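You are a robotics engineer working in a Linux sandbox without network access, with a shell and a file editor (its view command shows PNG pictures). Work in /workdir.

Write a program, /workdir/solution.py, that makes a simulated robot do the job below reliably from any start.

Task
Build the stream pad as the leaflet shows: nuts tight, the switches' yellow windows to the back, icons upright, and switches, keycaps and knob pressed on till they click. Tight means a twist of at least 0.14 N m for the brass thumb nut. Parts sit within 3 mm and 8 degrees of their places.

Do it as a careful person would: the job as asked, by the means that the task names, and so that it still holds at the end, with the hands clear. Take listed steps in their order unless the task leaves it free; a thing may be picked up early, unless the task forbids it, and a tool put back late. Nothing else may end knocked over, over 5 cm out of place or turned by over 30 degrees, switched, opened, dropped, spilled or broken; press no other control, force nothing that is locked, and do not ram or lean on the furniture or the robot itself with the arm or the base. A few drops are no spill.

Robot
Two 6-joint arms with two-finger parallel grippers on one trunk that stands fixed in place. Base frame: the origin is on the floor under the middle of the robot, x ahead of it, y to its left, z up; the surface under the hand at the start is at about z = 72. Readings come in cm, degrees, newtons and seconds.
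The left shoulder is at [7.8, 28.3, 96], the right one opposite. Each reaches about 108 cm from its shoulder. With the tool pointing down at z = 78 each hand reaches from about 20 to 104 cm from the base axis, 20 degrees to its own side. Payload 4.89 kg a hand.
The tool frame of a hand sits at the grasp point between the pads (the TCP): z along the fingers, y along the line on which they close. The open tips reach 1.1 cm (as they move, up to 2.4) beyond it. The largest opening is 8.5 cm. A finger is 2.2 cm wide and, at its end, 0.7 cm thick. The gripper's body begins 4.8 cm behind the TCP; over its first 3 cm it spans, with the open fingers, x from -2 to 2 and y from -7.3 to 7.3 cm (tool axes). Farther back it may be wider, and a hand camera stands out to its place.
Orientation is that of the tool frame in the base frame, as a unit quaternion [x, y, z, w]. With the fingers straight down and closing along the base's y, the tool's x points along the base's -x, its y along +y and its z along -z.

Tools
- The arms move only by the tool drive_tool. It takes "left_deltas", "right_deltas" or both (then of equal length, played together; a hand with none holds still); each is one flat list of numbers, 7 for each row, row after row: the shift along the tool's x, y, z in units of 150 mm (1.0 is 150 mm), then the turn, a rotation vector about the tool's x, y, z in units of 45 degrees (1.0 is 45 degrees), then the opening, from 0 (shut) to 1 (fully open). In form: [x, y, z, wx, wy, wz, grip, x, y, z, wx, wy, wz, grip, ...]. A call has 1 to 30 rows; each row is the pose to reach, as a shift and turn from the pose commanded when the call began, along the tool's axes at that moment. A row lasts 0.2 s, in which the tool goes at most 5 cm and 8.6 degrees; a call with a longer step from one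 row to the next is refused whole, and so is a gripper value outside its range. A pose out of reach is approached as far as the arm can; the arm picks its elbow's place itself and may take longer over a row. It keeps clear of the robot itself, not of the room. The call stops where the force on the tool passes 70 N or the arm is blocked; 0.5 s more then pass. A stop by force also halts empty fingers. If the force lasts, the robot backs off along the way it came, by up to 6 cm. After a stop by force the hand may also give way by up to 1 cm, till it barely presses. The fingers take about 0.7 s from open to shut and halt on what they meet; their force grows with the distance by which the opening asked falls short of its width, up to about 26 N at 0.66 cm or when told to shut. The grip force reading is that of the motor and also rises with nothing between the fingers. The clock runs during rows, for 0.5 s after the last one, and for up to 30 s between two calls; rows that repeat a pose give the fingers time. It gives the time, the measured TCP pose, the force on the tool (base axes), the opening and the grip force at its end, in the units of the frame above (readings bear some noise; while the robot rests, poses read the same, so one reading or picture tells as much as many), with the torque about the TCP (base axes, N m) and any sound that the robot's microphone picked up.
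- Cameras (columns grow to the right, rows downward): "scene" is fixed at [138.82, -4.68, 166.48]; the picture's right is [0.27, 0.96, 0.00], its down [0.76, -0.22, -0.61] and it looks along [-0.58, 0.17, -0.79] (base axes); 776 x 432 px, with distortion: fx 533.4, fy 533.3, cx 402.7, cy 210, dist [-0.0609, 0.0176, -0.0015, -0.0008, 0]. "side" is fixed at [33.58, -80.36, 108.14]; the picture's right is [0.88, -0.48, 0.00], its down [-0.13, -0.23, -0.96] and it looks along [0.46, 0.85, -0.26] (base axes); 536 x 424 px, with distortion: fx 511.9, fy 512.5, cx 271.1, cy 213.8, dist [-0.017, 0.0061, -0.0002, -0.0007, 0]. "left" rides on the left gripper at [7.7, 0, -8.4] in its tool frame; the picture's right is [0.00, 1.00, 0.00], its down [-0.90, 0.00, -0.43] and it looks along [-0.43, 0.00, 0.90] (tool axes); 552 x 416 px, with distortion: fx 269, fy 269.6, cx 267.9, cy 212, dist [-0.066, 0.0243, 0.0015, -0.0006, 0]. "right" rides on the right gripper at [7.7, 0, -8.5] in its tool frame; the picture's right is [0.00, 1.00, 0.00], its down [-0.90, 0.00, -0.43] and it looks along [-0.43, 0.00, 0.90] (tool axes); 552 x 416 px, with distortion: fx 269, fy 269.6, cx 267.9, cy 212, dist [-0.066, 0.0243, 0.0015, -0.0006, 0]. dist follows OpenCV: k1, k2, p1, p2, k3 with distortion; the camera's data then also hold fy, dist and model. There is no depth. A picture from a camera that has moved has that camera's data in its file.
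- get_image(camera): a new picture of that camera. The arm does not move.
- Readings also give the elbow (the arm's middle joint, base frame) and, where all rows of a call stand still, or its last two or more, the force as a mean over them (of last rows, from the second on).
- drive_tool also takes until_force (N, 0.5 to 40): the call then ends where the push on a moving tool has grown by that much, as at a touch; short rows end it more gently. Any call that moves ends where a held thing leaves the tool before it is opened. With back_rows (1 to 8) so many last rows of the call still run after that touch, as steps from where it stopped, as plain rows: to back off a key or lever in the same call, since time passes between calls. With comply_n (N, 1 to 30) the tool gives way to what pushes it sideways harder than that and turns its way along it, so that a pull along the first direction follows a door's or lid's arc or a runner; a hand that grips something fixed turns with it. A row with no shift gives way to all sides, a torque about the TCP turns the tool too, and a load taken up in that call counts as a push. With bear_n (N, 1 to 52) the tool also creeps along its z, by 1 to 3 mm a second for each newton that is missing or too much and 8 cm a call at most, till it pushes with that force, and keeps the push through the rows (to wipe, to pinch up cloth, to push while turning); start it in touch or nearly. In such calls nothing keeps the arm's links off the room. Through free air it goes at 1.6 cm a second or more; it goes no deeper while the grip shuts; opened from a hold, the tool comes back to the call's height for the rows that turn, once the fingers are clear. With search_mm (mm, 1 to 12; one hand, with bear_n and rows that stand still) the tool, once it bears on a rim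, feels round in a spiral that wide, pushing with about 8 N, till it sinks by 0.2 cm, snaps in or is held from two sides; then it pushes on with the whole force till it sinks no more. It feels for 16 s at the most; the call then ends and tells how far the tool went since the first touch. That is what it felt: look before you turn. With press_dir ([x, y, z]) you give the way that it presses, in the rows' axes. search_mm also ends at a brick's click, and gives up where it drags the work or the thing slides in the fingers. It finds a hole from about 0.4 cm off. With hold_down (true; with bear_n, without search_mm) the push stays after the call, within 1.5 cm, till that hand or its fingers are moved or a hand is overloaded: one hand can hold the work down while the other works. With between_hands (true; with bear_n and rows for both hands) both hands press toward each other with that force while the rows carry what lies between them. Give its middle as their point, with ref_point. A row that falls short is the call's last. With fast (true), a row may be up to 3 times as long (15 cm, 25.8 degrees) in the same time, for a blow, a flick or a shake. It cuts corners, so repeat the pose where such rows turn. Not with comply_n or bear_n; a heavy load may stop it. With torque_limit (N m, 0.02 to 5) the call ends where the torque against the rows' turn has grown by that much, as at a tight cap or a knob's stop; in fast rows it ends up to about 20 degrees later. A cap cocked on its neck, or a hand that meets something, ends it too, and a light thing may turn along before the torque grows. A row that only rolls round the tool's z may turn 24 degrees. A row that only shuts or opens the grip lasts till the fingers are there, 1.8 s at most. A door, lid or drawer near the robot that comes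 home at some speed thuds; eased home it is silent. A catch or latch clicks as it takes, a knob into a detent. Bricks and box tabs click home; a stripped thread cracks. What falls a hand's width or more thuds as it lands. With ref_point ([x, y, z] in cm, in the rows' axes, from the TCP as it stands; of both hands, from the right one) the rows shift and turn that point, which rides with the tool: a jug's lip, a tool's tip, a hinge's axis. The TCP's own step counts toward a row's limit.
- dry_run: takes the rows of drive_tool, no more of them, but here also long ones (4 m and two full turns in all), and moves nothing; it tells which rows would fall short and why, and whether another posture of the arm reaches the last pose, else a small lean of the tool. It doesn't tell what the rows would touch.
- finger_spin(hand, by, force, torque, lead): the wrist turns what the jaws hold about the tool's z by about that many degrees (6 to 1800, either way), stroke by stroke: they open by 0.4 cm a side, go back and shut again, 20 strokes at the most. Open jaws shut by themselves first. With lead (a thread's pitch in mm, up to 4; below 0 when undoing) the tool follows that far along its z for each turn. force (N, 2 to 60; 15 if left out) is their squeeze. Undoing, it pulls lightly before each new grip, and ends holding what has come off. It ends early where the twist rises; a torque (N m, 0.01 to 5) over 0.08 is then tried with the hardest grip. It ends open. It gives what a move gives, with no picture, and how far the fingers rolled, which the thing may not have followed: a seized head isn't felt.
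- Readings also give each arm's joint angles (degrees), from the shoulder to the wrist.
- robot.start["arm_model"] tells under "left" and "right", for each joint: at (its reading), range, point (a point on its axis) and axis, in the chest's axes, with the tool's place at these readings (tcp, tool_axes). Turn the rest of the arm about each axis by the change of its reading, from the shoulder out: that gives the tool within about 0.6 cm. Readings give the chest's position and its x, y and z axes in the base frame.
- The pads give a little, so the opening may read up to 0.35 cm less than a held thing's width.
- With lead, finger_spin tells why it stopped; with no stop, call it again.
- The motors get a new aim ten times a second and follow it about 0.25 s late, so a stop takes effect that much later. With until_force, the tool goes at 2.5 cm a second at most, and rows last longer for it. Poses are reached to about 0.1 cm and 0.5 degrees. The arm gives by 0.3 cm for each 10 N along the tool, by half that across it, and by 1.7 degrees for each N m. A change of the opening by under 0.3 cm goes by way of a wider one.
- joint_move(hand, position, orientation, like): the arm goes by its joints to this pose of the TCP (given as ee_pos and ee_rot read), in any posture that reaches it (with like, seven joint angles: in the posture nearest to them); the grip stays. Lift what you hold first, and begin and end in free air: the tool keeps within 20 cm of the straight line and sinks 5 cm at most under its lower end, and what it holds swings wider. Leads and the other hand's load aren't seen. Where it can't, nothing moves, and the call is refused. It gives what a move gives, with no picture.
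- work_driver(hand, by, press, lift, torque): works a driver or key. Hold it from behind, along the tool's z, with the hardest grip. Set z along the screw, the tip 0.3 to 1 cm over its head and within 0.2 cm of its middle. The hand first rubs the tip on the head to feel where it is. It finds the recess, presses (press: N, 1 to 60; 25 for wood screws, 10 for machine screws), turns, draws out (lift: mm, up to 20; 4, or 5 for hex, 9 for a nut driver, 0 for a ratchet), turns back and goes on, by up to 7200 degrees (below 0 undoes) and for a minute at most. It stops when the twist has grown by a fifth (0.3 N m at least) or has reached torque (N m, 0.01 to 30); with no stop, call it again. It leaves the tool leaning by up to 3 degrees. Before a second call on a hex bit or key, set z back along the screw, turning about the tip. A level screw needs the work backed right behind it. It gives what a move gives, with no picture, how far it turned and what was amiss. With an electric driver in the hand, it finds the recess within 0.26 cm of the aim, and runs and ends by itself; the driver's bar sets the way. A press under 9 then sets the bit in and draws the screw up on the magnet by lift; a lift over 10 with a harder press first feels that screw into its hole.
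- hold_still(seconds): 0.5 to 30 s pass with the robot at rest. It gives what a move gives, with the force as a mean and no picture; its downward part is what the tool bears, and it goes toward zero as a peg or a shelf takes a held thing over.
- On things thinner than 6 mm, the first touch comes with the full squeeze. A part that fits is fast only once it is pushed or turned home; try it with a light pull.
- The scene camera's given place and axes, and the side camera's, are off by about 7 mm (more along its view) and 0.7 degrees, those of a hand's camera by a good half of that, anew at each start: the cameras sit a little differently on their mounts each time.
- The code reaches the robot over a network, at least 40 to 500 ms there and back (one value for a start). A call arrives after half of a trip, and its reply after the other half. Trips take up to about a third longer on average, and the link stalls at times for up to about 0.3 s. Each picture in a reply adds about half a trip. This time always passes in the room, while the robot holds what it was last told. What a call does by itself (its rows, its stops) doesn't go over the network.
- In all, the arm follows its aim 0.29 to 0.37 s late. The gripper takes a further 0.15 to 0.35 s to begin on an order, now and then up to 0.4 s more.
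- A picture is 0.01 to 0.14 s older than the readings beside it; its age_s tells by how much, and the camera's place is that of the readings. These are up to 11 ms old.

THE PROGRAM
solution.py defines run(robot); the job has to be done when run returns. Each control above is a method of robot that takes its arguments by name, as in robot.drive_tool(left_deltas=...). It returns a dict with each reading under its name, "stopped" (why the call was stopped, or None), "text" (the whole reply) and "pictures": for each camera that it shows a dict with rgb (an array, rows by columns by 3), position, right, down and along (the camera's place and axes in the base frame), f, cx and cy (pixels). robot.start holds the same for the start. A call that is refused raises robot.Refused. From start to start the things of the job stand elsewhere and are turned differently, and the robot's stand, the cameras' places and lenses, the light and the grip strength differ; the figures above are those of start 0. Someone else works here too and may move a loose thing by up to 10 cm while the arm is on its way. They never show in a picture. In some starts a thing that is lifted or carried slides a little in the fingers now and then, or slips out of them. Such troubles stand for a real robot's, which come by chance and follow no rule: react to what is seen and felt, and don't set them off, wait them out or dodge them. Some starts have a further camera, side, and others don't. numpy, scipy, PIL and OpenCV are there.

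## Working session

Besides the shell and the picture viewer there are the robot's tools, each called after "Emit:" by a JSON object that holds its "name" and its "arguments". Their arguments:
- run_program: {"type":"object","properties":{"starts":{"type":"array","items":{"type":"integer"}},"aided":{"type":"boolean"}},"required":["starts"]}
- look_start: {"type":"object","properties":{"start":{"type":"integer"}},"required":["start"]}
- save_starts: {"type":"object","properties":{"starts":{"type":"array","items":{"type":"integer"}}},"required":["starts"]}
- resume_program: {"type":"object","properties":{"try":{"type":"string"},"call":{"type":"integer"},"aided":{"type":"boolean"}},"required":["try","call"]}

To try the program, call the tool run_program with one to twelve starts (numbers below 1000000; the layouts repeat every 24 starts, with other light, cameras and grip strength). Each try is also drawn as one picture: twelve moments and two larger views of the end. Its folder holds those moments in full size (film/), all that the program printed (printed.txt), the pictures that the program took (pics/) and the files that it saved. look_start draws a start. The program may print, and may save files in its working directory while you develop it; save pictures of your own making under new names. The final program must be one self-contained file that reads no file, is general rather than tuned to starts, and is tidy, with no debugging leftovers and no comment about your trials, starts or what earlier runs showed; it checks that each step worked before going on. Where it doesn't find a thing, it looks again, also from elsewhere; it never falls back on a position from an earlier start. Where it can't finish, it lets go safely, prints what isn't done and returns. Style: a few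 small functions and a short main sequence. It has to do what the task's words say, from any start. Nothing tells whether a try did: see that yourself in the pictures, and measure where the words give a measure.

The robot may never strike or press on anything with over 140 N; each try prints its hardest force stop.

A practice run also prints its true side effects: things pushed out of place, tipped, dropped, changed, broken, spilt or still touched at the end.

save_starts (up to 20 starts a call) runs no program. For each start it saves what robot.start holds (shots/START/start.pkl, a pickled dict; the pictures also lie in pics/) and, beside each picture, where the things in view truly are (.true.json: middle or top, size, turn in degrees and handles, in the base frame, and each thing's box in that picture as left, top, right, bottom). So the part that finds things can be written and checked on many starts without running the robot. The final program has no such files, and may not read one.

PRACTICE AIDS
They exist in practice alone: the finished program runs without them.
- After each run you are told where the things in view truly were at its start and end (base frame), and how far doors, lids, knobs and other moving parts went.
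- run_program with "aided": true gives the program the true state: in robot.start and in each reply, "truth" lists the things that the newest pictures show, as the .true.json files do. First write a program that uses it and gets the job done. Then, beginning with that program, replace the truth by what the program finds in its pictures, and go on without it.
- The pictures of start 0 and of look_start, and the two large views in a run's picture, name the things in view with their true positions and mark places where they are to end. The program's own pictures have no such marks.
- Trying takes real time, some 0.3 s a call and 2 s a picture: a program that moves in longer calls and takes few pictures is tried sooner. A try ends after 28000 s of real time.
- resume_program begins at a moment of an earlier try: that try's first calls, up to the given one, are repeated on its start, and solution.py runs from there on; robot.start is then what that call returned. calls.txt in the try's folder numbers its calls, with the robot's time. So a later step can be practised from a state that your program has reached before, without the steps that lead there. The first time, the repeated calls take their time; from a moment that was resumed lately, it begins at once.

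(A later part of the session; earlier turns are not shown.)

```bash
cd /workdir; cat src/d_shapes.py src/e_fit.py src/f_slabs.py
```

```text
# ---------------------------------------------------------------- what the small parts look like

# Each material runs from its colour in shade to its colour in full light, relative to the board's.
MATERIALS = {
    "black": [(0.08, 0.08, 0.08), (0.5, 0.5, 0.47)],
    "ink": [(0.1, 0.1, 0.1), (0.5, 0.47, 0.42), (0.8, 0.65, 0.62)],
    "white": [(1.4, 1.33, 1.27), (2.35, 2.28, 2.15)],
    "housing": [(0.75, 0.74, 0.7), (1.9, 1.87, 1.75)],
    "steel": [(0.55, 0.55, 0.47), (1.0, 0.95, 0.9), (2.3, 2.25, 2.1)],
    "window": [(1.45, 1.05, 0.3), (2.0, 1.55, 0.55), (2.1, 1.75, 1.1), (1.5, 1.2, 0.65)],
    "stem": [(0.8, 0.22, 0.19), (1.2, 0.42, 0.37), (1.35, 0.68, 0.62), (1.6, 0.95, 0.88)],
    "brass": [(0.35, 0.32, 0.08), (0.6, 0.48, 0.22), (0.7, 0.48, 0.13), (1.1, 0.78, 0.27), (1.9, 1.45, 0.55), (2.2, 2.1, 1.8)],
    "red": [(0.7, 0.2, 0.19), (1.07, 0.32, 0.28), (1.55, 0.55, 0.49), (1.75, 0.75, 0.67)],
    "orange": [(0.9, 0.44, 0.16), (1.25, 0.63, 0.23), (2.1, 1.15, 0.55)],
    "yellow": [(0.9, 0.71, 0.2), (2.15, 1.77, 0.65)],
    "green": [(0.22, 0.5, 0.28), (0.85, 1.65, 0.97)],
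    "blue": [(0.23, 0.4, 0.65), (0.38, 0.64, 1.03), (0.72, 1.08, 1.68)],
    "purple": [(0.46, 0.32, 0.6), (1.33, 0.97, 1.66)],
    "pink": [(0.9, 0.51, 0.55), (2.1, 1.33, 1.38)],
}

# The icons' outlines in mm, to the right and upward on an upright keycap.
ICONS = {
    "yellow": [(-4.7, 1), (-3.4, 3.4), (0, 4.3), (3.4, 3.4), (4.7, 1), (3.4, -1.4), (-0.8, -2.4), (-3.8, -4.6), (-3.2, -1.5)],
    "orange": [(0, 5), (4.4, -0.2), (1.7, -0.2), (1.7, -4.7), (-1.7, -4.7), (-1.7, -0.2), (-4.4, -0.2)],
    "red": [(-4.9, 2.8), (1.6, 2.8), (1.8, 0.4), (5, 2.9), (5, -2.9), (1.8, -0.4), (1.6, -2.8), (-4.9, -2.8)],
    "pink": [(0, 3), (2.2, 4.3), (4.4, 3), (4.6, 0.8), (0, -4.7), (-4.6, 0.8), (-4.4, 3), (-2.2, 4.3)],
    "purple": [(-0.4, 5), (4, 2.6), (4, 1.4), (1.1, 1.6), (1.1, -3.4), (-1.3, -5), (-3.7, -3.4), (-3, -1), (-0.4, -0.5)],
    "blue": [(-4.8, 1.7), (-2, 1.7), (1.7, 4.6), (1.7, 1), (4.3, 2), (4.3, -2), (1.7, -1), (1.7, -4.6), (-2, -1.7), (-4.8, -1.7)],
    "green": [(-3, 4.4), (4.6, 0), (-3, -4.4)],
}


def sphere_points(count):
    k = np.arange(count) + 0.5
    z, angle = 1 - 2 * k / count, k * np.pi * (3 - 5 ** 0.5)
    return np.c_[np.sqrt(1 - z * z) * np.cos(angle), np.sqrt(1 - z * z) * np.sin(angle), z]


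DIRECTIONS = np.float32(sphere_points(160))


class Shape:
    """A square or round part as a cloud of surface points about its middle; x is its back and z its top.

    The profile lists (half width, height, material up to here) from the middle of the foot to that of the top.
    A mark is (material, height, outline); a rim is (half width, height, facing up or down) and shows as an edge.
    """

    def __init__(self, square, profile, rims, marks=(), spacing=0.09):
        self.square, self.height, self.rims = square, profile[-1][1], rims
        self.radii, self.levels = np.array([row[:2] for row in profile]).T - [[0], [self.height / 2]]
        steps = list(zip(profile, profile[1:])) + [((r + up * 0.04, z), (r - up * 0.04, z, "edge")) for r, z, up in rims]
        rings = [ring for step in steps for ring in self.rings(*step, spacing)]
        points, normals, names = (np.concatenate(column) for column in zip(*rings))
        for name, level, outline in marks:
            inside = [cv2.pointPolygonTest(np.float32(outline) / 10, (-y, x), False) > 0 for x, y, _ in points]
            names[inside & (abs(points[:, 2] + self.height / 2 - level) < 0.01) & (names != "edge")] = name
        order = np.random.default_rng(0).permutation(len(points))
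        self.points, self.normals = np.float32(points[order]), np.float32(normals[order])
        self.materials, self.material = np.unique(names[order], return_inverse=True)
        ahead = self.points + 0.3 * spacing * unit(self.normals)
        self.seen = ~np.any([self.contains(ahead + d * DIRECTIONS[:, None]) for d in (0.1, 0.25, 0.45, 0.7)], axis=0)

    def rings(self, start, end, spacing):
        """Rings of points on one step of the profile, with normals as long as the area they stand for."""
        (r0, z0, *_), (r1, z1, material) = start, end
        rows = max(round(np.hypot(r1 - r0, z1 - z0) / spacing), 1)
        for share in (np.arange(rows) + 0.5) / rows:
            r, z = r0 + (r1 - r0) * share, z0 + (z1 - z0) * share - self.height / 2
            count = 4 * max(round(2 * r / spacing), 1)
            angle = (np.arange(count) + 0.5) / count * 2 * np.pi
            facing = np.pi / 2 * (angle // (np.pi / 2) + 1) if self.square else angle
            across = r * (angle % (np.pi / 2) / (np.pi / 4) - 1) * self.square
            out, along = np.c_[np.cos(facing), np.sin(facing)], np.c_[-np.sin(facing), np.cos(facing)]
            share_of_ring = r * (8 if self.square else 2 * np.pi) / count / rows
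            yield (np.c_[r * out + across[:, None] * along, np.full(count, z)],
                   np.c_[(z1 - z0) * out, np.full(count, r0 - r1)] * share_of_ring, np.full(count, material, "U8"))

    def half_width(self, level):
        return np.interp(level, self.levels + 1e-6 * np.arange(len(self.levels)), self.radii, left=0, right=0)

    def contains(self, points):
        return np.linalg.norm(points[..., :2], np.inf if self.square else 2, -1) < self.half_width(points[..., 2])


def keycap(colour):
    ink = "ink" if colour in ("yellow", "pink") else "white"
    return Shape(True, [(0, 0, ""), (0.9, 0, colour), (0.76, 0.95, colour), (0, 0.95, colour)],
                 [(0.76, 0.95, 1), (0.9, 0, -1)], [(ink, 0.95, ICONS[colour])])


SHAPES = {
    "switch": Shape(True, [(0, 0, ""), (0.58, 0, "black"), (0.69, 0.2, "black"), (0.69, 0.5, "black"),
                           (0.78, 0.5, "black"), (0.78, 0.6, "black"), (0.74, 0.6, "black"), (0.68, 1.17, "housing"),
                           (0.17, 1.17, "white"), (0.17, 1.6, "stem"), (0, 1.6, "stem")], [(0.68, 1.17, 1)],
                    [("stem", 1.17, [(-3.6, -2.8), (3.6, -2.8), (3.6, 2.8), (-3.6, 2.8)]),
                     ("window", 1.17, [(-4.8, 3.8), (4.8, 3.8), (4.8, 6.8), (-4.8, 6.8)])]),
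    "nut": Shape(False, [(0, 0, ""), (0.65, 0, "brass"), (0.65, 0.5, "brass"), (1.1, 0.5, "brass"),
                         (1.1, 1.4, "brass"), (0, 1.4, "brass")],
                 [(1.07, 1.4, 1), (0.27, 1.4, 1), (0.65, 0, -1), (1.07, 0.5, -1)]),
    "knob": Shape(False, [(0, 0, ""), (0.95, 0, "black"), (0.92, 1.6, "black"), (0.75, 1.7, "black"),
                          (0, 1.7, "steel")], [(0.75, 1.7, 1)]),
    **{colour: keycap(colour) for colour in ICONS},
}


# ---------------------------------------------------------------- measuring a part's pose

def tones(colours):
    """Colours as brightness and two tints, scaled so that a distance of one is a visible difference."""
    red, green, blue = np.moveaxis(colours, -1, 0)
    light = (red + green + blue) / 3 + 0.35
    return np.float32(np.stack([np.log(light) / 0.11, (red - green) / light / 0.085, (blue - green) / light / 0.085], -1))


def likeness(picture, samples):
    """For each pixel, how like the nearest of the sample colours it is, from 0 to 1."""
    picture, samples = tones(picture), tones(np.array(samples))
    squares = (picture ** 2).sum(-1) + np.min((samples ** 2).sum(-1) - 2 * picture @ samples.T, axis=-1)
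    return 1 / (1 + squares / 3) ** 3


def shades(material, view, lights=(1,)):
    stops = np.array(MATERIALS[material])
    ramps = [np.linspace(a, b, 7) * light for a, b in zip(stops, stops[1:]) for light in lights]
    return np.minimum(np.concatenate(ramps), 255 / view.grey)


def like_common(picture, samples):
    """For each pixel, how like one of the commonest colours among the samples it is, in light or shade."""
    cv2.setRNGSeed(0)
    _, labels, palette = cv2.kmeans(samples, 8, None, (cv2.TERM_CRITERIA_MAX_ITER, 8, 0), 1, cv2.KMEANS_PP_CENTERS)
    shares = np.minimum(np.bincount(labels.ravel(), minlength=8) / len(samples) * 10, 1)
    return np.max([share * likeness(picture, np.outer((0.7, 0.85, 1), colour))
                   for share, colour in zip(shares, palette)], axis=0)


def like_before(picture, before, slack):
    """For each pixel, how like the bare board it is, or like what was within so many pixels of it before."""
    now, then, window = tones(picture), tones(before), np.ones((2 * slack + 1,) * 2)
    squares = ((now - np.clip(now, cv2.erode(then, window) - (2, 0, 0), cv2.dilate(then, window))) ** 2).sum(-1)
    return np.maximum(1 / (1 + squares / 3) ** 3, likeness(picture, np.outer(np.arange(0.7, 1.2, 0.1), (1, 1, 1))))


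class Sight:
    """The patch of a view round a point, and how much each of its pixels speaks for each material."""
    HALF, PIXEL = 2.9, 0.04

    def __init__(self, view, middle, shaded=False):
        self.view, self.eye, self.lights = view, view.pose[0], (1, 0.7, 0.45) if shaded or view.before else (1,)
        self.range, ahead = np.linalg.norm(middle - self.eye), unit(middle - self.eye)
        down = unit(np.cross(ahead, view.pose[1][:, 0]))
        self.axes = np.c_[np.cross(down, ahead), down, ahead]
        ticks = np.arange(-self.HALF, self.HALF + 0.01, self.PIXEL)
        grid = np.stack(np.meshgrid(ticks, ticks), -1)
        points, self.radius = middle + grid @ self.axes.T[:2], np.linalg.norm(grid, axis=-1)
        self.colours = view.colours(view.project(points))
        if view.before:
            self.ground = like_before(self.colours, view.before.colours(view.before.project(points)), 1)
        else:
            self.ground = like_common(self.colours, self.colours[::3, ::3][abs(self.radius[::3, ::3] - 2.35) < 0.55])
        slope = np.linalg.norm(np.gradient(cv2.GaussianBlur(tones(self.colours), (0, 0), 1), axis=(0, 1)), axis=(0, 3))
        usual = cv2.GaussianBlur(slope, (0, 0), 4)
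        self.edges = 4 * (slope - usual) / (usual + 0.3)
        self.maps = {}

    def evidence(self, shape):
        if shape not in self.maps:
            likes = {name: likeness(self.colours, shades(name, self.view, self.lights))
                     for name in shape.materials if name != "edge"}
            likeliest = np.max([self.ground, *likes.values()], axis=0) + 0.03
            votes = [(likes[name] - self.ground) / likeliest if name in likes else self.edges for name in shape.materials]
            self.maps[shape] = np.float32([cv2.GaussianBlur(vote, (0, 0), 0.9) for vote in votes])
        return self.maps[shape]

    def score(self, shape, places, turns, count=None):
        """The area in square cm over which the picture agrees with each pose, less that where it doesn't."""
        points, normals, maps = shape.points[:count], shape.normals[:count], self.evidence(shape)
        toward = np.float32(unit(((self.eye - places)[:, None] @ turns)[:, 0]))
        areas = np.maximum(toward @ normals.T, 0) * shape.seen[np.argmax(toward @ DIRECTIONS.T, 1), :count]
        local = np.float32(self.axes.T @ turns) @ points.T + np.float32((places - self.eye) @ self.axes)[..., None]
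        scale = np.float32(self.range) / local[:, 2]
        u, v = (np.clip((local[:, k] * scale + self.HALF) / self.PIXEL + 0.5, 0, len(maps[0]) - 1).astype(np.int32)
                for k in (0, 1))
        votes = maps[shape.material[:count], v, u]
        return (votes * areas * scale ** 2).sum(1) * len(shape.points) / len(points)


def total_score(sights, shape, places, turns, count=None):
    return np.mean([sight.score(shape, places, turns, count) for sight in sights], axis=0)


def climb(sights, shape, places, turns, steps, shifts=(X, Y, Z), spins=(X, Y, Z), count=None, brood=24):
    """Improve each pose by ever smaller random steps along the given shifts and about the given axes."""
    rng = np.random.default_rng(0)
    for step in steps:
        shift = rng.normal(size=(len(places), brood, len(shifts))) @ shifts * step
        spin = rng.normal(size=(len(places), brood, len(spins))) @ spins * step * 70
        shift[:, 0] = spin[:, 0] = 0
        tried = (places[:, None] + shift).reshape(-1, 3), turn(spin.reshape(-1, 3)) @ turns.repeat(brood, 0)
        scores = total_score(sights, shape, *tried, count).reshape(-1, brood)
        weights = np.exp(-np.argsort(np.argsort(-scores), 1) / (0.12 * brood))[..., None]
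        weights /= weights.sum(1, keepdims=True)
        places, turns = places + (weights * shift).sum(1), turn((weights * spin).sum(1)) @ turns
    scores = total_score(sights, shape, places, turns, count)
    order = np.argsort(-scores)
    return scores[order], places[order], turns[order]


def best_quarter(sights, shape, places, turns):
    """The poses, each turned about its own z by the number of right angles that fits best."""
    turns = turns[:, None] @ turn(np.outer((0, 90, 180, 270), Z))
    scores = total_score(sights, shape, places.repeat(4, 0), turns.reshape(-1, 3, 3)).reshape(-1, 4)
    return places, turns[np.arange(len(places)), scores.argmax(1)]


def fit_upright(sights, shape, middle):
    """The score and the pose that best explain the sights if the part stands upright at that height."""
    turns = turn(np.outer(np.arange(0, 90, 15), Z))
    places = np.tile(middle, (len(turns), 1))
    _, places, turns = climb(sights, shape, places, turns, np.geomspace(0.3, 0.08, 6), (X, Y), (Z,), 400)
    poses = best_quarter(sights, shape, places[:3], turns[:3])
    return [column[0] for column in climb(sights, shape, *poses, np.geomspace(0.08, 0.015, 8), (X, Y), (Z,))]


def fit_pose(sights, shape, middle, shifts=(X, Y, Z)):
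    """The score and the pose that best explain the sights, however the part lies."""
    tops = turn(swing(Z, np.r_[[Z], sphere_points(60)]))
    turns = tops[:, None] @ turn(np.outer(np.arange(0, 360, 22.5) if shape.square else [0], Z))
    places = np.tile(middle, (len(tops), 1))
    scores = total_score(sights, shape, places.repeat(turns.shape[1], 0), turns.reshape(-1, 3, 3), 300)
    turns = turns[np.arange(len(tops)), scores.reshape(len(tops), -1).argmax(1)]
    _, places, turns = climb(sights, shape, places, turns, np.geomspace(0.25, 0.1, 6), shifts, count=300)
    poses = best_quarter(sights, shape, places[:16], turns[:16])
    _, places, turns = climb(sights, shape, *poses, np.geomspace(0.1, 0.05, 5), shifts)
    poses = best_quarter(sights, shape, places[:3], turns[:3])
    return [column[0] for column in climb(sights, shape, *poses, np.geomspace(0.05, 0.015, 8), shifts)]


# ---------------------------------------------------------------- measuring the flat things

class Slab:
    """A flat, oblong thing, posed by the middle of its top. A hole or rim is (x, y, height, half width, is round)."""

    def __init__(self, size, rise, colour, holes=(), ground=(1, 1, 1)):
        self.half, self.thickness, self.rise = np.array(size[:2]) / 2, size[2], rise
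        self.colour, self.ground, self.holes = colour, ground, list(holes)
        self.points, self.directions = self.edges()

    def template(self, step):
        x, y = np.meshgrid(*(ticks(half + 1, step) for half in self.half), indexing="ij")
        image = np.where(((abs(x) < self.half[0]) & (abs(y) < self.half[1]))[..., None], self.colour, self.ground)
        for hx, hy, _, half, _ in self.holes:
            image[np.maximum(abs(x - hx), abs(y - hy)) < half] = 0.3
        for slab, (bx, by) in BERTHS.items() if self is BOARD else ():
            image[(abs(x - bx) < slab.half[0]) & (abs(y - by) < slab.half[1])] = slab.colour
        return cv2.GaussianBlur(np.float32(image), (0, 0), 0.7)

    def edges(self):
        """Points on the outline and on the rims, and the edge's direction at each."""
        rows = []
        for *middle, half, is_round in [(0, 0, 0, self.half, False)] + self.holes:
            half = np.r_[half * np.ones(2), 0]
            for out, along in turn(np.outer(np.arange(0, 360, 30 if is_round else 90), Z)).transpose(0, 2, 1)[:, :2]:
                spots = [0] if is_round else ticks(abs(along) @ half - 0.25, 0.25)
                rows += [np.r_[middle + out * half + along * spot, along] for spot in spots]
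        return np.hsplit(np.array(rows), 2)


def ticks(half, step):
    return np.arange(-(half // step), half // step + 1) * step


KEYS = [(x, y) for x in (1.2, -1.2) for y in (-3.6, -1.2, 1.2, 3.6)]
STUDS = [(0, 7), (0, -7)]
STUD_HOLES = [(*stud, 0, 0.29, True) for stud in STUDS]
KEY_HOLES = [(*key, 0, 0.71, False) for key in KEYS]
TABLE_COLOUR = (0.62, 0.78, 0.6)
BOARD = Slab((32, 76, 0.9), 0, (1, 1, 1), ground=TABLE_COLOUR)
CASE = Slab((6.95, 17.3, 1.6), 1.6, (0.35, 0.65, 1.2))
HOLDER = Slab((7.2, 14.4, 1.18), 1.18, (1.7, 1.65, 1.5), [(1.5 * x, 1.5 * y, 0, 0.72, False) for x, y in KEYS])
TRAY = Slab((18, 15, 3.5), 2.6, (1.7, 1.4, 0.4), ground=TABLE_COLOUR)
CIRCUIT = Slab((5.4, 16, 0.16), 1.14, (0.65, 1.05, 0.72), STUD_HOLES)
FOAM = Slab((5.4, 16, 0.33), 1.33, (0.48, 0.48, 0.46), STUD_HOLES + [(*key, 0, 0.88, False) for key in KEYS])
PLATE = Slab((5.4, 16, 0.15), 1.15, (1.4, 1.38, 1.3), STUD_HOLES + [(*KEYS[0], 0, 0.4, True)] + KEY_HOLES[1:])
LAYERS = (CIRCUIT, FOAM, PLATE)
# Where things belong on the work board.
BERTHS = {CASE: (-4.5, 0), HOLDER: (5.5, -30), TRAY: (-4, -52), CIRCUIT: (-9, 28), FOAM: (0, 28), PLATE: (9, 28)}
CLEAR_ROWS = 245


def plan_view(views, middle, half, step):
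    """The level plane round a point, pieced together from the views; rows run along x and columns along y."""
    x, y = np.meshgrid(ticks(half[0], step), ticks(half[1], step), indexing="ij")
    points = middle + np.stack([x, y, 0 * x], -1)
    pixels = [view.project(points) for view in views]
    nearest = np.argmin([abs(p[..., 1] - CLEAR_ROWS / 2 - 10) for p in pixels], axis=0)
    return sum(view.colours(p) * (nearest == k)[..., None] for k, (view, p) in enumerate(zip(views, pixels)))


def blueness(colours):
    return np.float32(np.clip((colours[..., 2] - colours[..., 0]) / (colours.mean(-1) + 0.01), 0, 1.2))


def spot(views, slab, middle, half, step=0.2, yaws=range(-24, 25, 3)):
    """Search round a point for a slab; the case is told by its blue rim alone. Returns the match and the pose."""
    image, template = map(blueness if slab is CASE else tones, (plan_view(views, middle, half, step), slab.template(step)))
    measure = cv2.TM_CCOEFF if slab is CASE else cv2.TM_CCOEFF_NORMED
    if slab is CASE:
        template -= 0.6 * cv2.erode(template, np.ones((round(1.7 / step),) * 2))
    centre, best = (np.array(image.shape[:2]) - 1) / 2, (-1, None)
    for yaw in yaws:
        spin = cv2.getRotationMatrix2D(centre[::-1], -yaw, 1)
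        turned = cv2.warpAffine(image, spin, image.shape[1::-1], borderMode=cv2.BORDER_REPLICATE)
        _, match, _, corner = cv2.minMaxLoc(cv2.matchTemplate(turned, template, measure))
        if match > best[0]:
            offset = (corner[::-1] + (np.array(template.shape[:2]) - 1) / 2 - centre) * step
            best = match, (middle + turn(yaw * Z) @ np.r_[offset, 0], turn(yaw * Z))
    return best


def find_edges(view, slab, pose, reach):
    """Which of the slab's edge points show near where the pose puts them, their pixels and the edges' normals."""
    points, directions = slab.points, slab.directions
    pixels = view.project(pose[0] + points @ pose[1].T)
    along = unit(view.project(pose[0] + (points + 0.01 * directions) @ pose[1].T) - pixels)
    across, offsets = along[:, ::-1] * (1, -1), ticks(reach + 1, 0.25)
    strips = sum(view.colours((pixels + k * along)[:, None] + offsets[:, None] * across[:, None]) for k in (-1, 0, 1))
    if slab is CASE:
        change = 0.7 * (blueness(strips[:, 6:]) - blueness(strips[:, :-6]))
    else:
        change = np.linalg.norm(strips[:, 6:] - strips[:, :-6], axis=2) / 3
    peak = np.clip(change.argmax(1), 1, change.shape[1] - 2)
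    before, top, after = (change[np.arange(len(peak)), peak + k] for k in (-1, 0, 1))
    found = pixels + across * (offsets[peak + 3] + (before - after) / (before - 2 * top + after - 1e-6) / 8)[:, None]
    good = (top > 0.13) & (top >= before) & (top >= after) & (abs(pixels - view.centre) < view.centre - 12).all(1)
    return view, points[good], directions[good], found[good], across[good]


def edge_misses(edges, pose):
    return np.concatenate([np.sum((view.project(pose[0] + points @ pose[1].T) - found) * across, 1)
                           for view, points, _, found, across in edges])


def moved(pose, values, shifts, spins):
    return pose[0] + values[:len(shifts)] @ shifts, turn(values[len(shifts):] @ spins) @ pose[1]


def refine(views, slab, pose, shifts=(X, Y), spins=(Z,), reaches=(5, 3, 1.5)):
    """Fit a slab's pose to its edges. Returns the share of those along and across found in place, and the pose."""
    for reach in reaches:
        edges = [find_edges(view, slab, pose, reach) for view in views]
        fit = least_squares(lambda v: np.r_[edge_misses(edges, moved(pose, v, shifts, spins)), 0.1 * v],
                            np.zeros(len(shifts) + len(spins)), loss="cauchy", f_scale=reach / 4)
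        pose = moved(pose, fit.x, shifts, spins)
    in_place = np.concatenate([edge[2] for edge in edges])[abs(edge_misses(edges, pose)) < 0.7]
    shares = (in_place ** 2).sum(0)[:2] / (slab.directions ** 2).sum(0)[:2] / len(views)
    return np.sqrt(shares.prod()), pose


def has_colour(views, slab, pose):
    """Whether much of the slab's border at that pose looks more like it than like any other piece of the pad."""
    border = np.array([(side * (slab.half[0] - 0.35), y, 0) for side in (-1, 1) for y in range(-7, 8)])
    seen = tones(np.concatenate([view.colours(view.project(pose[0] + border @ pose[1].T)[None]) for view in views]))
    pieces = (CASE, *LAYERS)
    nearest = np.argmin([np.linalg.norm(seen - tones(np.array(piece.colour)), axis=-1) for piece in pieces], axis=0)
    return np.mean(nearest == pieces.index(slab)) > 0.3


def fit_slab(views, slab, pose, reaches=(5, 3, 1.5)):
    """Like refine. A layer may also turn out to lie higher or aslant; a slab of the wrong colour counts for nothing."""
    share, pose = refine(views, slab, pose, reaches=reaches)
    if slab is not CASE:
        free = refine(views, slab, pose, (X, Y, Z), (X, Y, Z), reaches)
        log("!   level %.2f free %.2f" % (share, free[0]), free[1][0] - pose[0], turn_vector(free[1][1]))
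        share, pose = free if free[0] > 1.1 * share + 0.08 else (share, pose)
    return share * has_colour(views, slab, pose), pose


def search_slab(views, slab, middle, level):
    """The best fit of a slab that has been moved or dropped round a point."""
    fits = []
    for height in [middle[2]] if slab is CASE else level + np.array([0.2, 1.3, 2.5, 3.6]):
        _, (place, axes) = spot(views, slab, np.r_[middle[:2], height], (22, 22), 0.25, range(-60, 61, 5))
        for slope in [0] if slab is CASE else (0, -12, 12):
            fits.append(fit_slab(views, slab, (place, axes @ turn(slope * X)), (10, 6, 3, 1.5)))
    return max(fits, key=lambda fit: fit[0])


def fit_mount(views, slab, pose):
    """Correct the camera's mount so that all views agree on the slab. Returns the median miss and the slab's pose."""
    mount = views[0].mount
    poses = [refine([view], slab, spot([view], slab, pose[0], slab.half + 3.5, 0.12)[1])[1] for view in views]
    for _ in range(3):
        edges = [find_edges(view, slab, seen, 1.5) for view, seen in zip(views, poses)]

        def all_misses(values):
            mount[:] = values[:6]
            return np.r_[edge_misses(edges, moved(pose, values[6:], np.eye(3), [Z])), 2 * mount]

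        fit = least_squares(all_misses, np.r_[mount, np.zeros(4)], loss="soft_l1", f_scale=0.3)
        mount[:], pose = fit.x[:6], moved(pose, fit.x[6:], np.eye(3), [Z])
        poses = [pose] * len(views)
    return np.median(abs(fit.fun)), pose
```

```bash
cd /workdir; cat src/g_detect.py src/h_bench.py
```

```text
# ---------------------------------------------------------------- finding the loose parts

def disc(image, radius):
    """The image's mean over a disc of so many pixels round each pixel."""
    kernel = np.float32(np.hypot(*np.meshgrid(ticks(radius, 1), ticks(radius, 1))) <= radius)
    return cv2.filter2D(np.float32(image), -1, kernel / kernel.sum())


def peaks(strength, least, window, step):
    """Yields the pixels that are the strongest of their window on a plan, and how far each is from its middle."""
    for pixel in np.argwhere((strength == cv2.dilate(strength, np.ones((window, window)))) & (strength > least)):
        yield tuple(pixel), np.r_[(pixel - (np.array(strength.shape) - 1) / 2) * step, 0]


def newcomers(views, middle, step=0.12):
    """Yields the places round a point at which the paired views show a part-sized thing that wasn't there before."""
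    middles = middle + np.outer((-0.9, 0.2, 1.3, 2.4), Z)
    changes = [np.mean([1 - like_before(*(plan_view([v], point, (11, 17), step) for v in (view, view.before)), 1)
                        for view in views], axis=0) for point in middles]
    strengths = np.array([cv2.GaussianBlur(disc(change ** 2, 0.8 / step), (0, 0), 2) for change in changes])
    for pixel, offset in peaks(strengths.max(0), 0.15, 31, step):
        log("! change", middles[strengths.argmax(0)[pixel]] + offset, round(strengths.max(0)[pixel], 2))
        yield middles[strengths.argmax(0)[pixel]] + offset


def blobs(view, level, step=0.16):
    """Yields the places of the part-sized spots that stand out in a view from above."""
    middle = np.r_[view.pose[0][:2], level]
    image = np.float32(plan_view([view], middle, (view.pose[0][2] - level) * np.array([1.0, 0.8]), step))
    ground = cv2.medianBlur(np.uint8(np.clip(image * 100, 0, 255)), 37) / np.float32(100)
    apart = np.min([np.linalg.norm(tones(image) - tones(ground * shade), axis=-1) for shade in (0.72, 0.86, 1.0)], 0)
    apart = np.clip(apart - 1.2, 0, 1)
    strength = cv2.GaussianBlur(1.25 * disc(apart, 1.0 / step) - disc(apart, 2.0 / step), (0, 0), 2)
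    for _, offset in peaks(strength, 0.2, 13, step):
        if (abs(view.project(middle + offset) - (view.centre[0], CLEAR_ROWS / 2 + 8)) < (250, CLEAR_ROWS / 2 - 8)).all():
            yield middle + offset


def likely_kinds(sight):
    """The kinds of part whose main colours fill the middle of a sight."""
    middle = sight.radius[::3, ::3] < 1.1
    colours, ground = sight.colours[::3, ::3][middle], sight.ground[::3, ::3][middle]
    share = {name: np.mean(likeness(colours, shades(name, sight.view)) > np.maximum(ground, 0.3)) for name in MATERIALS}
    share.update(nut=share["brass"], knob=share["black"], switch=share["black"] + share["white"] + 3 * share["stem"])
    return [kind for kind in SHAPES if share[kind] > 0.17]


def stands_out(views, ground):
    """Whether there is more than flat print at a point of the ground: a thing looks different from another side."""
    plans = [cv2.GaussianBlur(tones(plan_view([view], ground, (1.3, 1.3), 0.07)), (0, 0), 2) for view in views]
    change = plans[0] - plans[-1]
    return len(views) < 2 or np.linalg.norm(change - np.median(change, axis=(0, 1)), axis=-1).mean() > 0.9


LEAST_SCORE = {"switch": 0.6, "knob": 1.2, "nut": 2.0, **dict.fromkeys(ICONS, 1.6)}


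class Part:
    """A small part at the pose that was measured or is wanted for it."""

    def __init__(self, kind, place, axes, score=0.0):
        self.kind, self.shape, self.place, self.axes, self.score = kind, SHAPES[kind], place, axes, score

    @property
    def tilt(self):
        return angle_between(self.axes[:, 2], Z)

    @property
    def box(self):
        yaw = heading(self.axes)
        points = self.shape.points @ self.axes.T @ turn(yaw * Z)
        half_x, half_y, top = points.max(0)
        sizes = (half_x, half_y, 0) if self.shape.square else (0, 0, np.hypot(*points.T[:2]).max())
        return (*self.place[:2], yaw, *sizes, self.place[2] + top)

    def distance(self, place):
        return np.linalg.norm((self.place - place)[:2])

    def shows_in(self, view):
        score = Sight(view, self.place, shaded=True).score(self.shape, self.place[None], self.axes[None])[0]
        return score > LEAST_SCORE[self.kind] / 2 - 0.55


def recognise(views, middle, shifts=(X, Y, Z), strictness=1):
    """The part that the views show near a point, if there is one."""
    sights = [Sight(view, middle) for view in views]
    kinds = sorted({kind for sight in sights for kind in likely_kinds(sight)})
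    fits = [(kind, *fit_pose(sights, SHAPES[kind], middle, shifts)) for kind in kinds]
    parts = [Part(kind, place, axes, score) for kind, score, place, axes in fits if score > strictness * LEAST_SCORE[kind]]
    return max(parts, key=lambda part: part.score, default=None)


# ---------------------------------------------------------------- the workbench

# The fixed things on and by the work board, as (x, y, half length, half width, height).
FITTINGS = [(0, 22.85, 13, 0.45, 1.0), (0, 33.15, 13, 0.45, 1.0), (29, 43, 11.3, 22.5, 33)]
TRAVEL_HEIGHT = 10
SURVEY_ANGLES = [(-70, -12), (0, 5), (70, -12)]
# How far above the case's top each part's foot is when it is home.
SEAT_HEIGHTS = {"nut": 0.65, "switch": 0.16, "knob": 0.73, **dict.fromkeys(ICONS, 1.37)}


def gripper_spheres(opening):
    """The hand as spheres (x, y, z, radius) in the tool's frame."""
    tip = tip_reach(opening)
    fingers = [(x, side * (opening / 2 + y), tip - back, 0)
               for back, thickness in ((0, 0.7), (0.7, 0.8), (1.5, 1.0), (2.5, 1.5), (4.5, 2.8))
               for x in (-1.1, -0.55, 0, 0.55, 1.1) for y in (0, thickness) for side in (-1, 1)]
    body = [(0, y, -6.8, 2.4) for y in (-5.2, -2, 2, 5.2)]
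    return np.array(fingers + body + [(*LENS_PLACE, 2.4), (0, 0, -10, 5.8), (0, 0, -14, 6.4), (0, 0, -19, 6.4), (0, 0, -25, 7.5)])


def clearance(boxes, spheres, place, axes):
    """The least gap between the posed spheres and the boxes, each (x, y, yaw, half x, half y, rounding, top)."""
    centres = place + spheres[:, :3] @ axes.T
    x, y, yaw, half_x, half_y, rounding, top = boxes.T[:, :, None]
    local = (centres[:, 0] - x + 1j * (centres[:, 1] - y)) * np.exp(-1j * np.radians(yaw))
    dx, dy, above = abs(local.real) - half_x, abs(local.imag) - half_y, centres[:, 2] - top
    beside = np.hypot(np.maximum(dx, 0), np.maximum(dy, 0)) + np.minimum(np.maximum(dx, dy), 0) - rounding
    gaps = np.hypot(np.maximum(beside, 0), np.maximum(above, 0)) + np.minimum(np.maximum(beside, above), 0)
    return (gaps - spheres[:, 3]).min()


def box_on(pose, x, y, half_x, half_y, height):
    return (*(pose[0] + pose[1] @ (x, y, 0))[:2], heading(pose[1]), half_x, half_y, 0, pose[0][2] + height)


class Bench:
    """The two hands and all that they know of the things on the table."""

    def __init__(self, robot):
        self.left, self.right = self.hands = Hand(robot, "left"), Hand(robot, "right")
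        self.poses = {}  # of the slabs that aren't on the pad
        self.layers = []  # the slabs on the pad
        self.loose = []  # the small parts that lie about
        self.fitted = {}  # the small parts on the pad, as (kind, spot): by how much each stands proud
        self.records = {}  # of the pad and the holder: views of it in good order, and its pose then
        self.mishaps = []  # the places where something went wrong
        self.busy = self.left  # the hand that isn't parked

    @property
    def level(self):
        """The height of the work board's top."""
        return self.poses[BOARD][0][2] if self.poses else 72.9

    def berth(self, slab):
        place, axes = self.poses[BOARD]
        return place + axes @ (*BERTHS[slab], slab.rise), axes

    def seat(self, kind, spot):
        """A part as it sits or is to sit on the pad."""
        place, axes = self.poses[CASE]
        height = SEAT_HEIGHTS[kind] + self.fitted.get((kind, spot), 0) + SHAPES[kind].height / 2
        return Part(kind, place + axes @ (*spot, height), axes)

    @property
    def unlatched(self):
        """How many of the parts on the pad have yet to click, or have popped out since."""
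        return sum(kind != "nut" for kind, _ in self.fitted) - self.left.clicks - self.right.clicks

    @property
    def stack(self):
        return sum(layer.thickness for layer in self.layers)

    def fixtures(self, without=None):
        """The table, what belongs on it and the pad as far as it is built, as boxes."""
        rows = [(0, 0, 0, 999, 999, 0, self.level - BOARD.thickness)]
        rows += [box_on(pose, 0, 0, *slab.half, abs(pose[1][2, :2]) @ slab.half) for slab, pose in self.poses.items()
                 if slab is not without]
        if self.poses:
            rows += [box_on(self.poses[BOARD], *fitting) for fitting in FITTINGS]
            rows += [box_on(self.poses[CASE], 0, 0, *PLATE.half, self.stack)]
        return np.array(rows + [self.seat(*job).box for job in self.fitted])

    def boxes(self, without=None):
        """All that a hand must keep clear of."""
        rows = [part.box for part in self.loose if part is not without]
        if self.poses:
            rows += [box_on(self.poses[CASE], *pin, 0.3, 0.3, 2.05) for pin in STUDS + KEYS[:len(self.layers) > 0]]
        return np.r_[self.fixtures(without), np.reshape(rows, (-1, 7))]

    def floor(self, place):
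        """The height of what lies under a point."""
        return max(box[6] for box in self.fixtures() if clearance(box[None], np.zeros((1, 4)), place * (1, 1, 0), DOWN) < 0)

    def park(self, hand):
        if hand.place[2] < self.level + TRAVEL_HEIGHT:
            hand.rise(self.level + TRAVEL_HEIGHT - hand.place[2])
        hand.move(np.r_[56, hand.base[1] * 1.2, self.level + 25], DOWN, brisk=True)

    def go(self, hand, place, axes):
        """Take a hand to a pose, just high enough over what is in the way. The other hand makes room first."""
        if self.busy is not hand:
            self.park(self.left if hand is self.right else self.right)
            self.busy = hand
        spheres, boxes = np.r_[gripper_spheres(hand.opening), np.reshape(hand.load, (-1, 4))], self.boxes()
        for height in self.level + np.array([0, 6.5, 8, TRAVEL_HEIGHT]):
            start, end = (np.r_[p[:2], max(p[2], height)] for p in (hand.place, place))
            if all(clearance(boxes, spheres, *pose) > 0.9 for pose in hand.line((start, hand.axes), (end, axes), 1)):
                break
        if start[2] > hand.place[2] + 0.2:
            hand.move(start, brisk=not hand.load)
        hand.move(end, axes, brisk=not hand.load)
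        if end[2] > place[2]:
            hand.move(place, axes, brisk=not hand.load)

    def within_reach(self, hand, place, axes):
        raised = np.r_[place[:2], max(place[2], self.level + TRAVEL_HEIGHT)]
        return hand.reaches(place, axes) and hand.reaches(raised, axes)

    def viewpoint(self, hand, target, yaw, pitch=0, distance=16.5):
        """A free pose that shows the target, turned by about yaw from the arm's heading; it leans out if it must."""
        outward = unit((target - hand.base) * (1, 1, 0))
        spheres, boxes = gripper_spheres(FULL_OPENING), self.boxes()
        for lean, more in itertools.product((0, 12, 24, 36, 48), (0, 2.5, 5)):
            turned = np.degrees(np.arctan2(outward[1], outward[0])) + np.clip(yaw * (1 + lean / 30), -140, 140)
            pose = aim_camera(target, turn(lean * np.cross(outward, Z)) @ tool_axes(turned, pitch), distance + more)
            if self.within_reach(hand, *pose) and clearance(boxes, spheres, *pose) > 1.3:
                return pose
        return None

    def views(self, hand, target, angles, distance=16.5):
        """Pictures of a point from each (yaw, pitch) that the hand can take up."""
        hand.opening, views = FULL_OPENING, []
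        for yaw, pitch in angles:
            pose = self.viewpoint(hand, target, yaw, pitch, distance)
            if pose:
                self.go(hand, *pose)
                views.append(hand.look())
        if not views:
            raise Trouble("no view of that place")
        return views

    def nearer_hand(self, place):
        return min(self.hands, key=lambda hand: np.linalg.norm(place - hand.base) - 4 * (hand is self.busy))

    def scan(self, x=80, pitch=-LENS_TILT):
        """Pictures from above, in a row along the table."""
        views = []
        for hand, side, stops in ((self.right, -1, (-7, -21, -35, -49)), (self.left, 1, (0, 14, 28, 42, 56))):
            hand.opening = FULL_OPENING
            for y in stops:
                pose = aim_camera(np.array([x, y + (x - 80) * 0.7, self.level]), tool_axes(90 * side, pitch), 26)
                if self.within_reach(hand, *pose):
                    self.go(hand, *pose)
                    views.append(hand.look())
        return views

    def calibrate(self, hand, slab):
        """Make a hand's camera exact by looking at a slab from all sides. Returns where that puts the board."""
        angles = [(-135, 10), (-80, -35), (-25, 8), (25, -30), (80, 10), (135, -25)]
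        for _ in range(2):
            miss, pose = fit_mount(self.views(hand, self.poses[slab][0], angles, 20), slab, self.poses[slab])
            if miss < 0.4:
                self.poses[slab] = pose
                return pose[0] - self.poses[BOARD][1] @ (*BERTHS[slab], slab.rise)
            hand.mount[:] = 0
        raise Trouble(f"the {hand.name} camera's views don't agree")

    def set_up(self):
        """Find the board and the things on it."""
        views = self.scan()
        self.poses[BOARD] = spot(views, BOARD, np.array([80, 5, self.level]), (30, 58), 0.3)[1]
        self.poses.update({slab: self.berth(slab) for slab in BERTHS})
        middles = self.calibrate(self.left, (PLATE, FOAM)[len(self.mishaps) % 2]), self.calibrate(self.right, HOLDER)
        log("! board", middles[0], middles[1] - middles[0], heading(self.poses[BOARD][1]))
        if np.linalg.norm(middles[0] - middles[1]) > 1.5:
            raise Trouble("the hands don't agree on where the board is")
        self.poses[BOARD] = refine(views, BOARD, (np.mean(middles, 0), self.poses[BOARD][1]), reaches=(4, 2.5, 1.5))[1]
        self.poses.update({slab: self.berth(slab) for slab in (CASE, TRAY, *LAYERS)})
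        self.records[HOLDER] = self.survey(HOLDER), self.poses[HOLDER]
        self.take_stock(views)

    def add(self, parts):
        """List the parts that aren't known yet, the likeliest first."""
        for part in sorted(filter(None, parts), key=lambda part: -part.score):
            known = self.loose + [self.seat(*job) for job in self.fitted if job[0] == part.kind]
            if all(np.linalg.norm(other.place - part.place) > 1.2 for other in known):
                self.loose.append(part)

    def take_stock(self, views):
        """List the loose parts that the views show on the board and the table."""
        seen = []
        for view in views:
            for place in blobs(view, self.level + 0.4):
                height, eye = self.floor(place) + 0.7, view.pose[0]
                if height < self.level + 1.8:
                    seen.append(recognise([view], place + (place - eye) * (height - place[2]) / (place - eye)[2], (X, Y)))
        self.add(seen)

    def setbacks(self, part):
        """How often something has gone wrong at a part's place."""
        return sum(part.distance(place) < 2 for place in self.mishaps)

    def examine(self, guess):
        """Look at a listed part and its neighbours from close by. Returns what truly lies there."""
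        hand, twist = self.nearer_hand(guess.place), (0, 40, -40)[self.setbacks(guess) % 3]
        angles = [(twist - 55, 0), (twist + 55, 0)]
        views = self.views(hand, guess.place, angles[::1 if hand.posture(hand.place, hand.axes)[2] > 0 else -1])
        for old in [part for part in self.loose if part.distance(guess.place) < 4.5]:
            self.loose.remove(old)
            if stands_out(views, np.r_[old.place[:2], self.floor(old.place)]):
                part = recognise(views, old.place)
                if part and all(map(part.shows_in, views)):
                    self.add([self.straightened(part, views)])
                elif old is not guess:
                    self.add([old])
        return next((part for part in self.loose if part.distance(guess.place) < 1.3), None)

    def straightened(self, part, views):
        """The part standing upright on what is under it, if the views bear that out; else as it is."""
        middle = np.r_[part.place[:2], self.floor(part.place) + part.shape.height / 2]
        score, place, axes = fit_upright([Sight(view, middle) for view in views], part.shape, middle)
        upright = score > (0.75 if part.tilt < 9 else 0.93) * part.score and abs(place[2] - part.place[2]) < 0.5
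        return Part(part.kind, place, axes, part.score) if upright else part

    def searches(self, kind):
        """Search ever more widely for a part, and yield after each search the kinds that are worth a close look."""
        yield [kind]
        self.take_stock(self.scan())
        yield [kind]
        yield SHAPES
        for x in (70, 88, 60):
            self.take_stock(self.scan(x))
            yield [kind]

    def find(self, kind):
        """A loose part of that kind, measured from close by."""
        for kinds in self.searches(kind):
            guesses = [part for part in self.loose if part.kind in kinds]
            for guess in sorted(guesses, key=lambda part: (part.kind != kind, self.setbacks(part) > 1, -part.score)):
                part = self.examine(guess)
                if part and part.kind == kind:
                    return part
                log("! examined", guess.kind, guess.place, "%.1f" % guess.score, "->", part and part.kind)
        raise Trouble(f"no {kind} is to be seen")

    def locate(self, slab):
        """Measure a slab where it was last known. If it isn't there, search round that place from higher up."""
        last = pose = self.poses[slab]
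        for distance in (26, 34, 42, None):
            views = self.views(self.left, pose[0], SURVEY_ANGLES, 19)
            share, pose = max((fit_slab(views, slab, pose, (reach, 3, 1.5)) for reach in (4, 9)), key=lambda fit: fit[0])
            log("! locate", round(share, 2), pose[0], turn_vector(pose[1]))
            if share > (0.25 if slab is CASE else 0.32):
                self.poses[slab] = pose
                return views
            if distance:
                views = self.views(self.left, last[0], [(-20, -12), (-100, -12), (60, -12)], distance)
                share, pose = search_slab(views, slab, last[0], self.level)
                log("! searched", round(share, 2), pose[0], turn_vector(pose[1]))
        raise Trouble("a piece of the pad isn't to be seen")

    def track_pad(self, views):
        """Follow the pad, which a push may shift, by the rims of the plate, its holes and what is on it."""
        rims = {hole[:2]: hole for hole in KEY_HOLES[1:]}
        for kind, spot in self.fitted:
            half, height, _ = SHAPES[kind].rims[0]
            height += SEAT_HEIGHTS[kind] + self.fitted[kind, spot] - self.stack
            rims[spot] = *spot, height, half, not SHAPES[kind].square
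        place, axes = self.poses[CASE]
        pad = Slab((*PLATE.half * 2, 0), 0, PLATE.colour, rims.values())
        fits = [refine(views, pad, (place + self.stack * Z, axes), reaches=(reach, 2.5, 1.5)) for reach in (3, 6, 12)]
        share, (top, axes) = max(fits, key=lambda fit: fit[0])
        log("! pad", round(share, 2), top - place - self.stack * Z, round(heading(axes), 2))
        if share < 0.3:
            raise Trouble("the pad isn't where it was")
        self.poses[CASE] = top - self.stack * Z, axes

    def survey(self, slab):
        """Views of the pad or the holder, each paired with the one on record from the same place."""
        if slab is CASE:
            views = self.locate(CASE)
            self.track_pad(views)
        else:
            views = self.views(self.right, self.poses[slab][0], SURVEY_ANGLES, 19)
        earlier, was = self.records.get(slab, ([], None))
        for view in views if earlier else ():
            carried = [old.carried(was, self.poses[slab]) for old in earlier]
            view.before = min(carried, key=lambda old: np.linalg.norm(old.pose[0] - view.pose[0]))
        return views

    def stray(self, slab):
        """A part that has come to lie on or against the pad or the holder, if there is one."""
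        views, (middle, axes) = self.survey(slab), self.poses[slab]
        for place in newcomers(views, middle):
            part = recognise(views, place, strictness=0) or Part("switch", place, axes)
            log("! newcomer", part.kind, part.place, "tilt %.0f score %.1f" % (part.tilt, part.score))
            margin = 2.2 if part.score > 0.4 * LEAST_SCORE[part.kind] else 0
            if (abs((part.place - middle) @ axes)[:2] < slab.half + margin).all() and self.setbacks(part) < 4:
                self.loose = [other for other in self.loose if other.distance(part.place) > 1.2] + [part]
                return part
        return None
```

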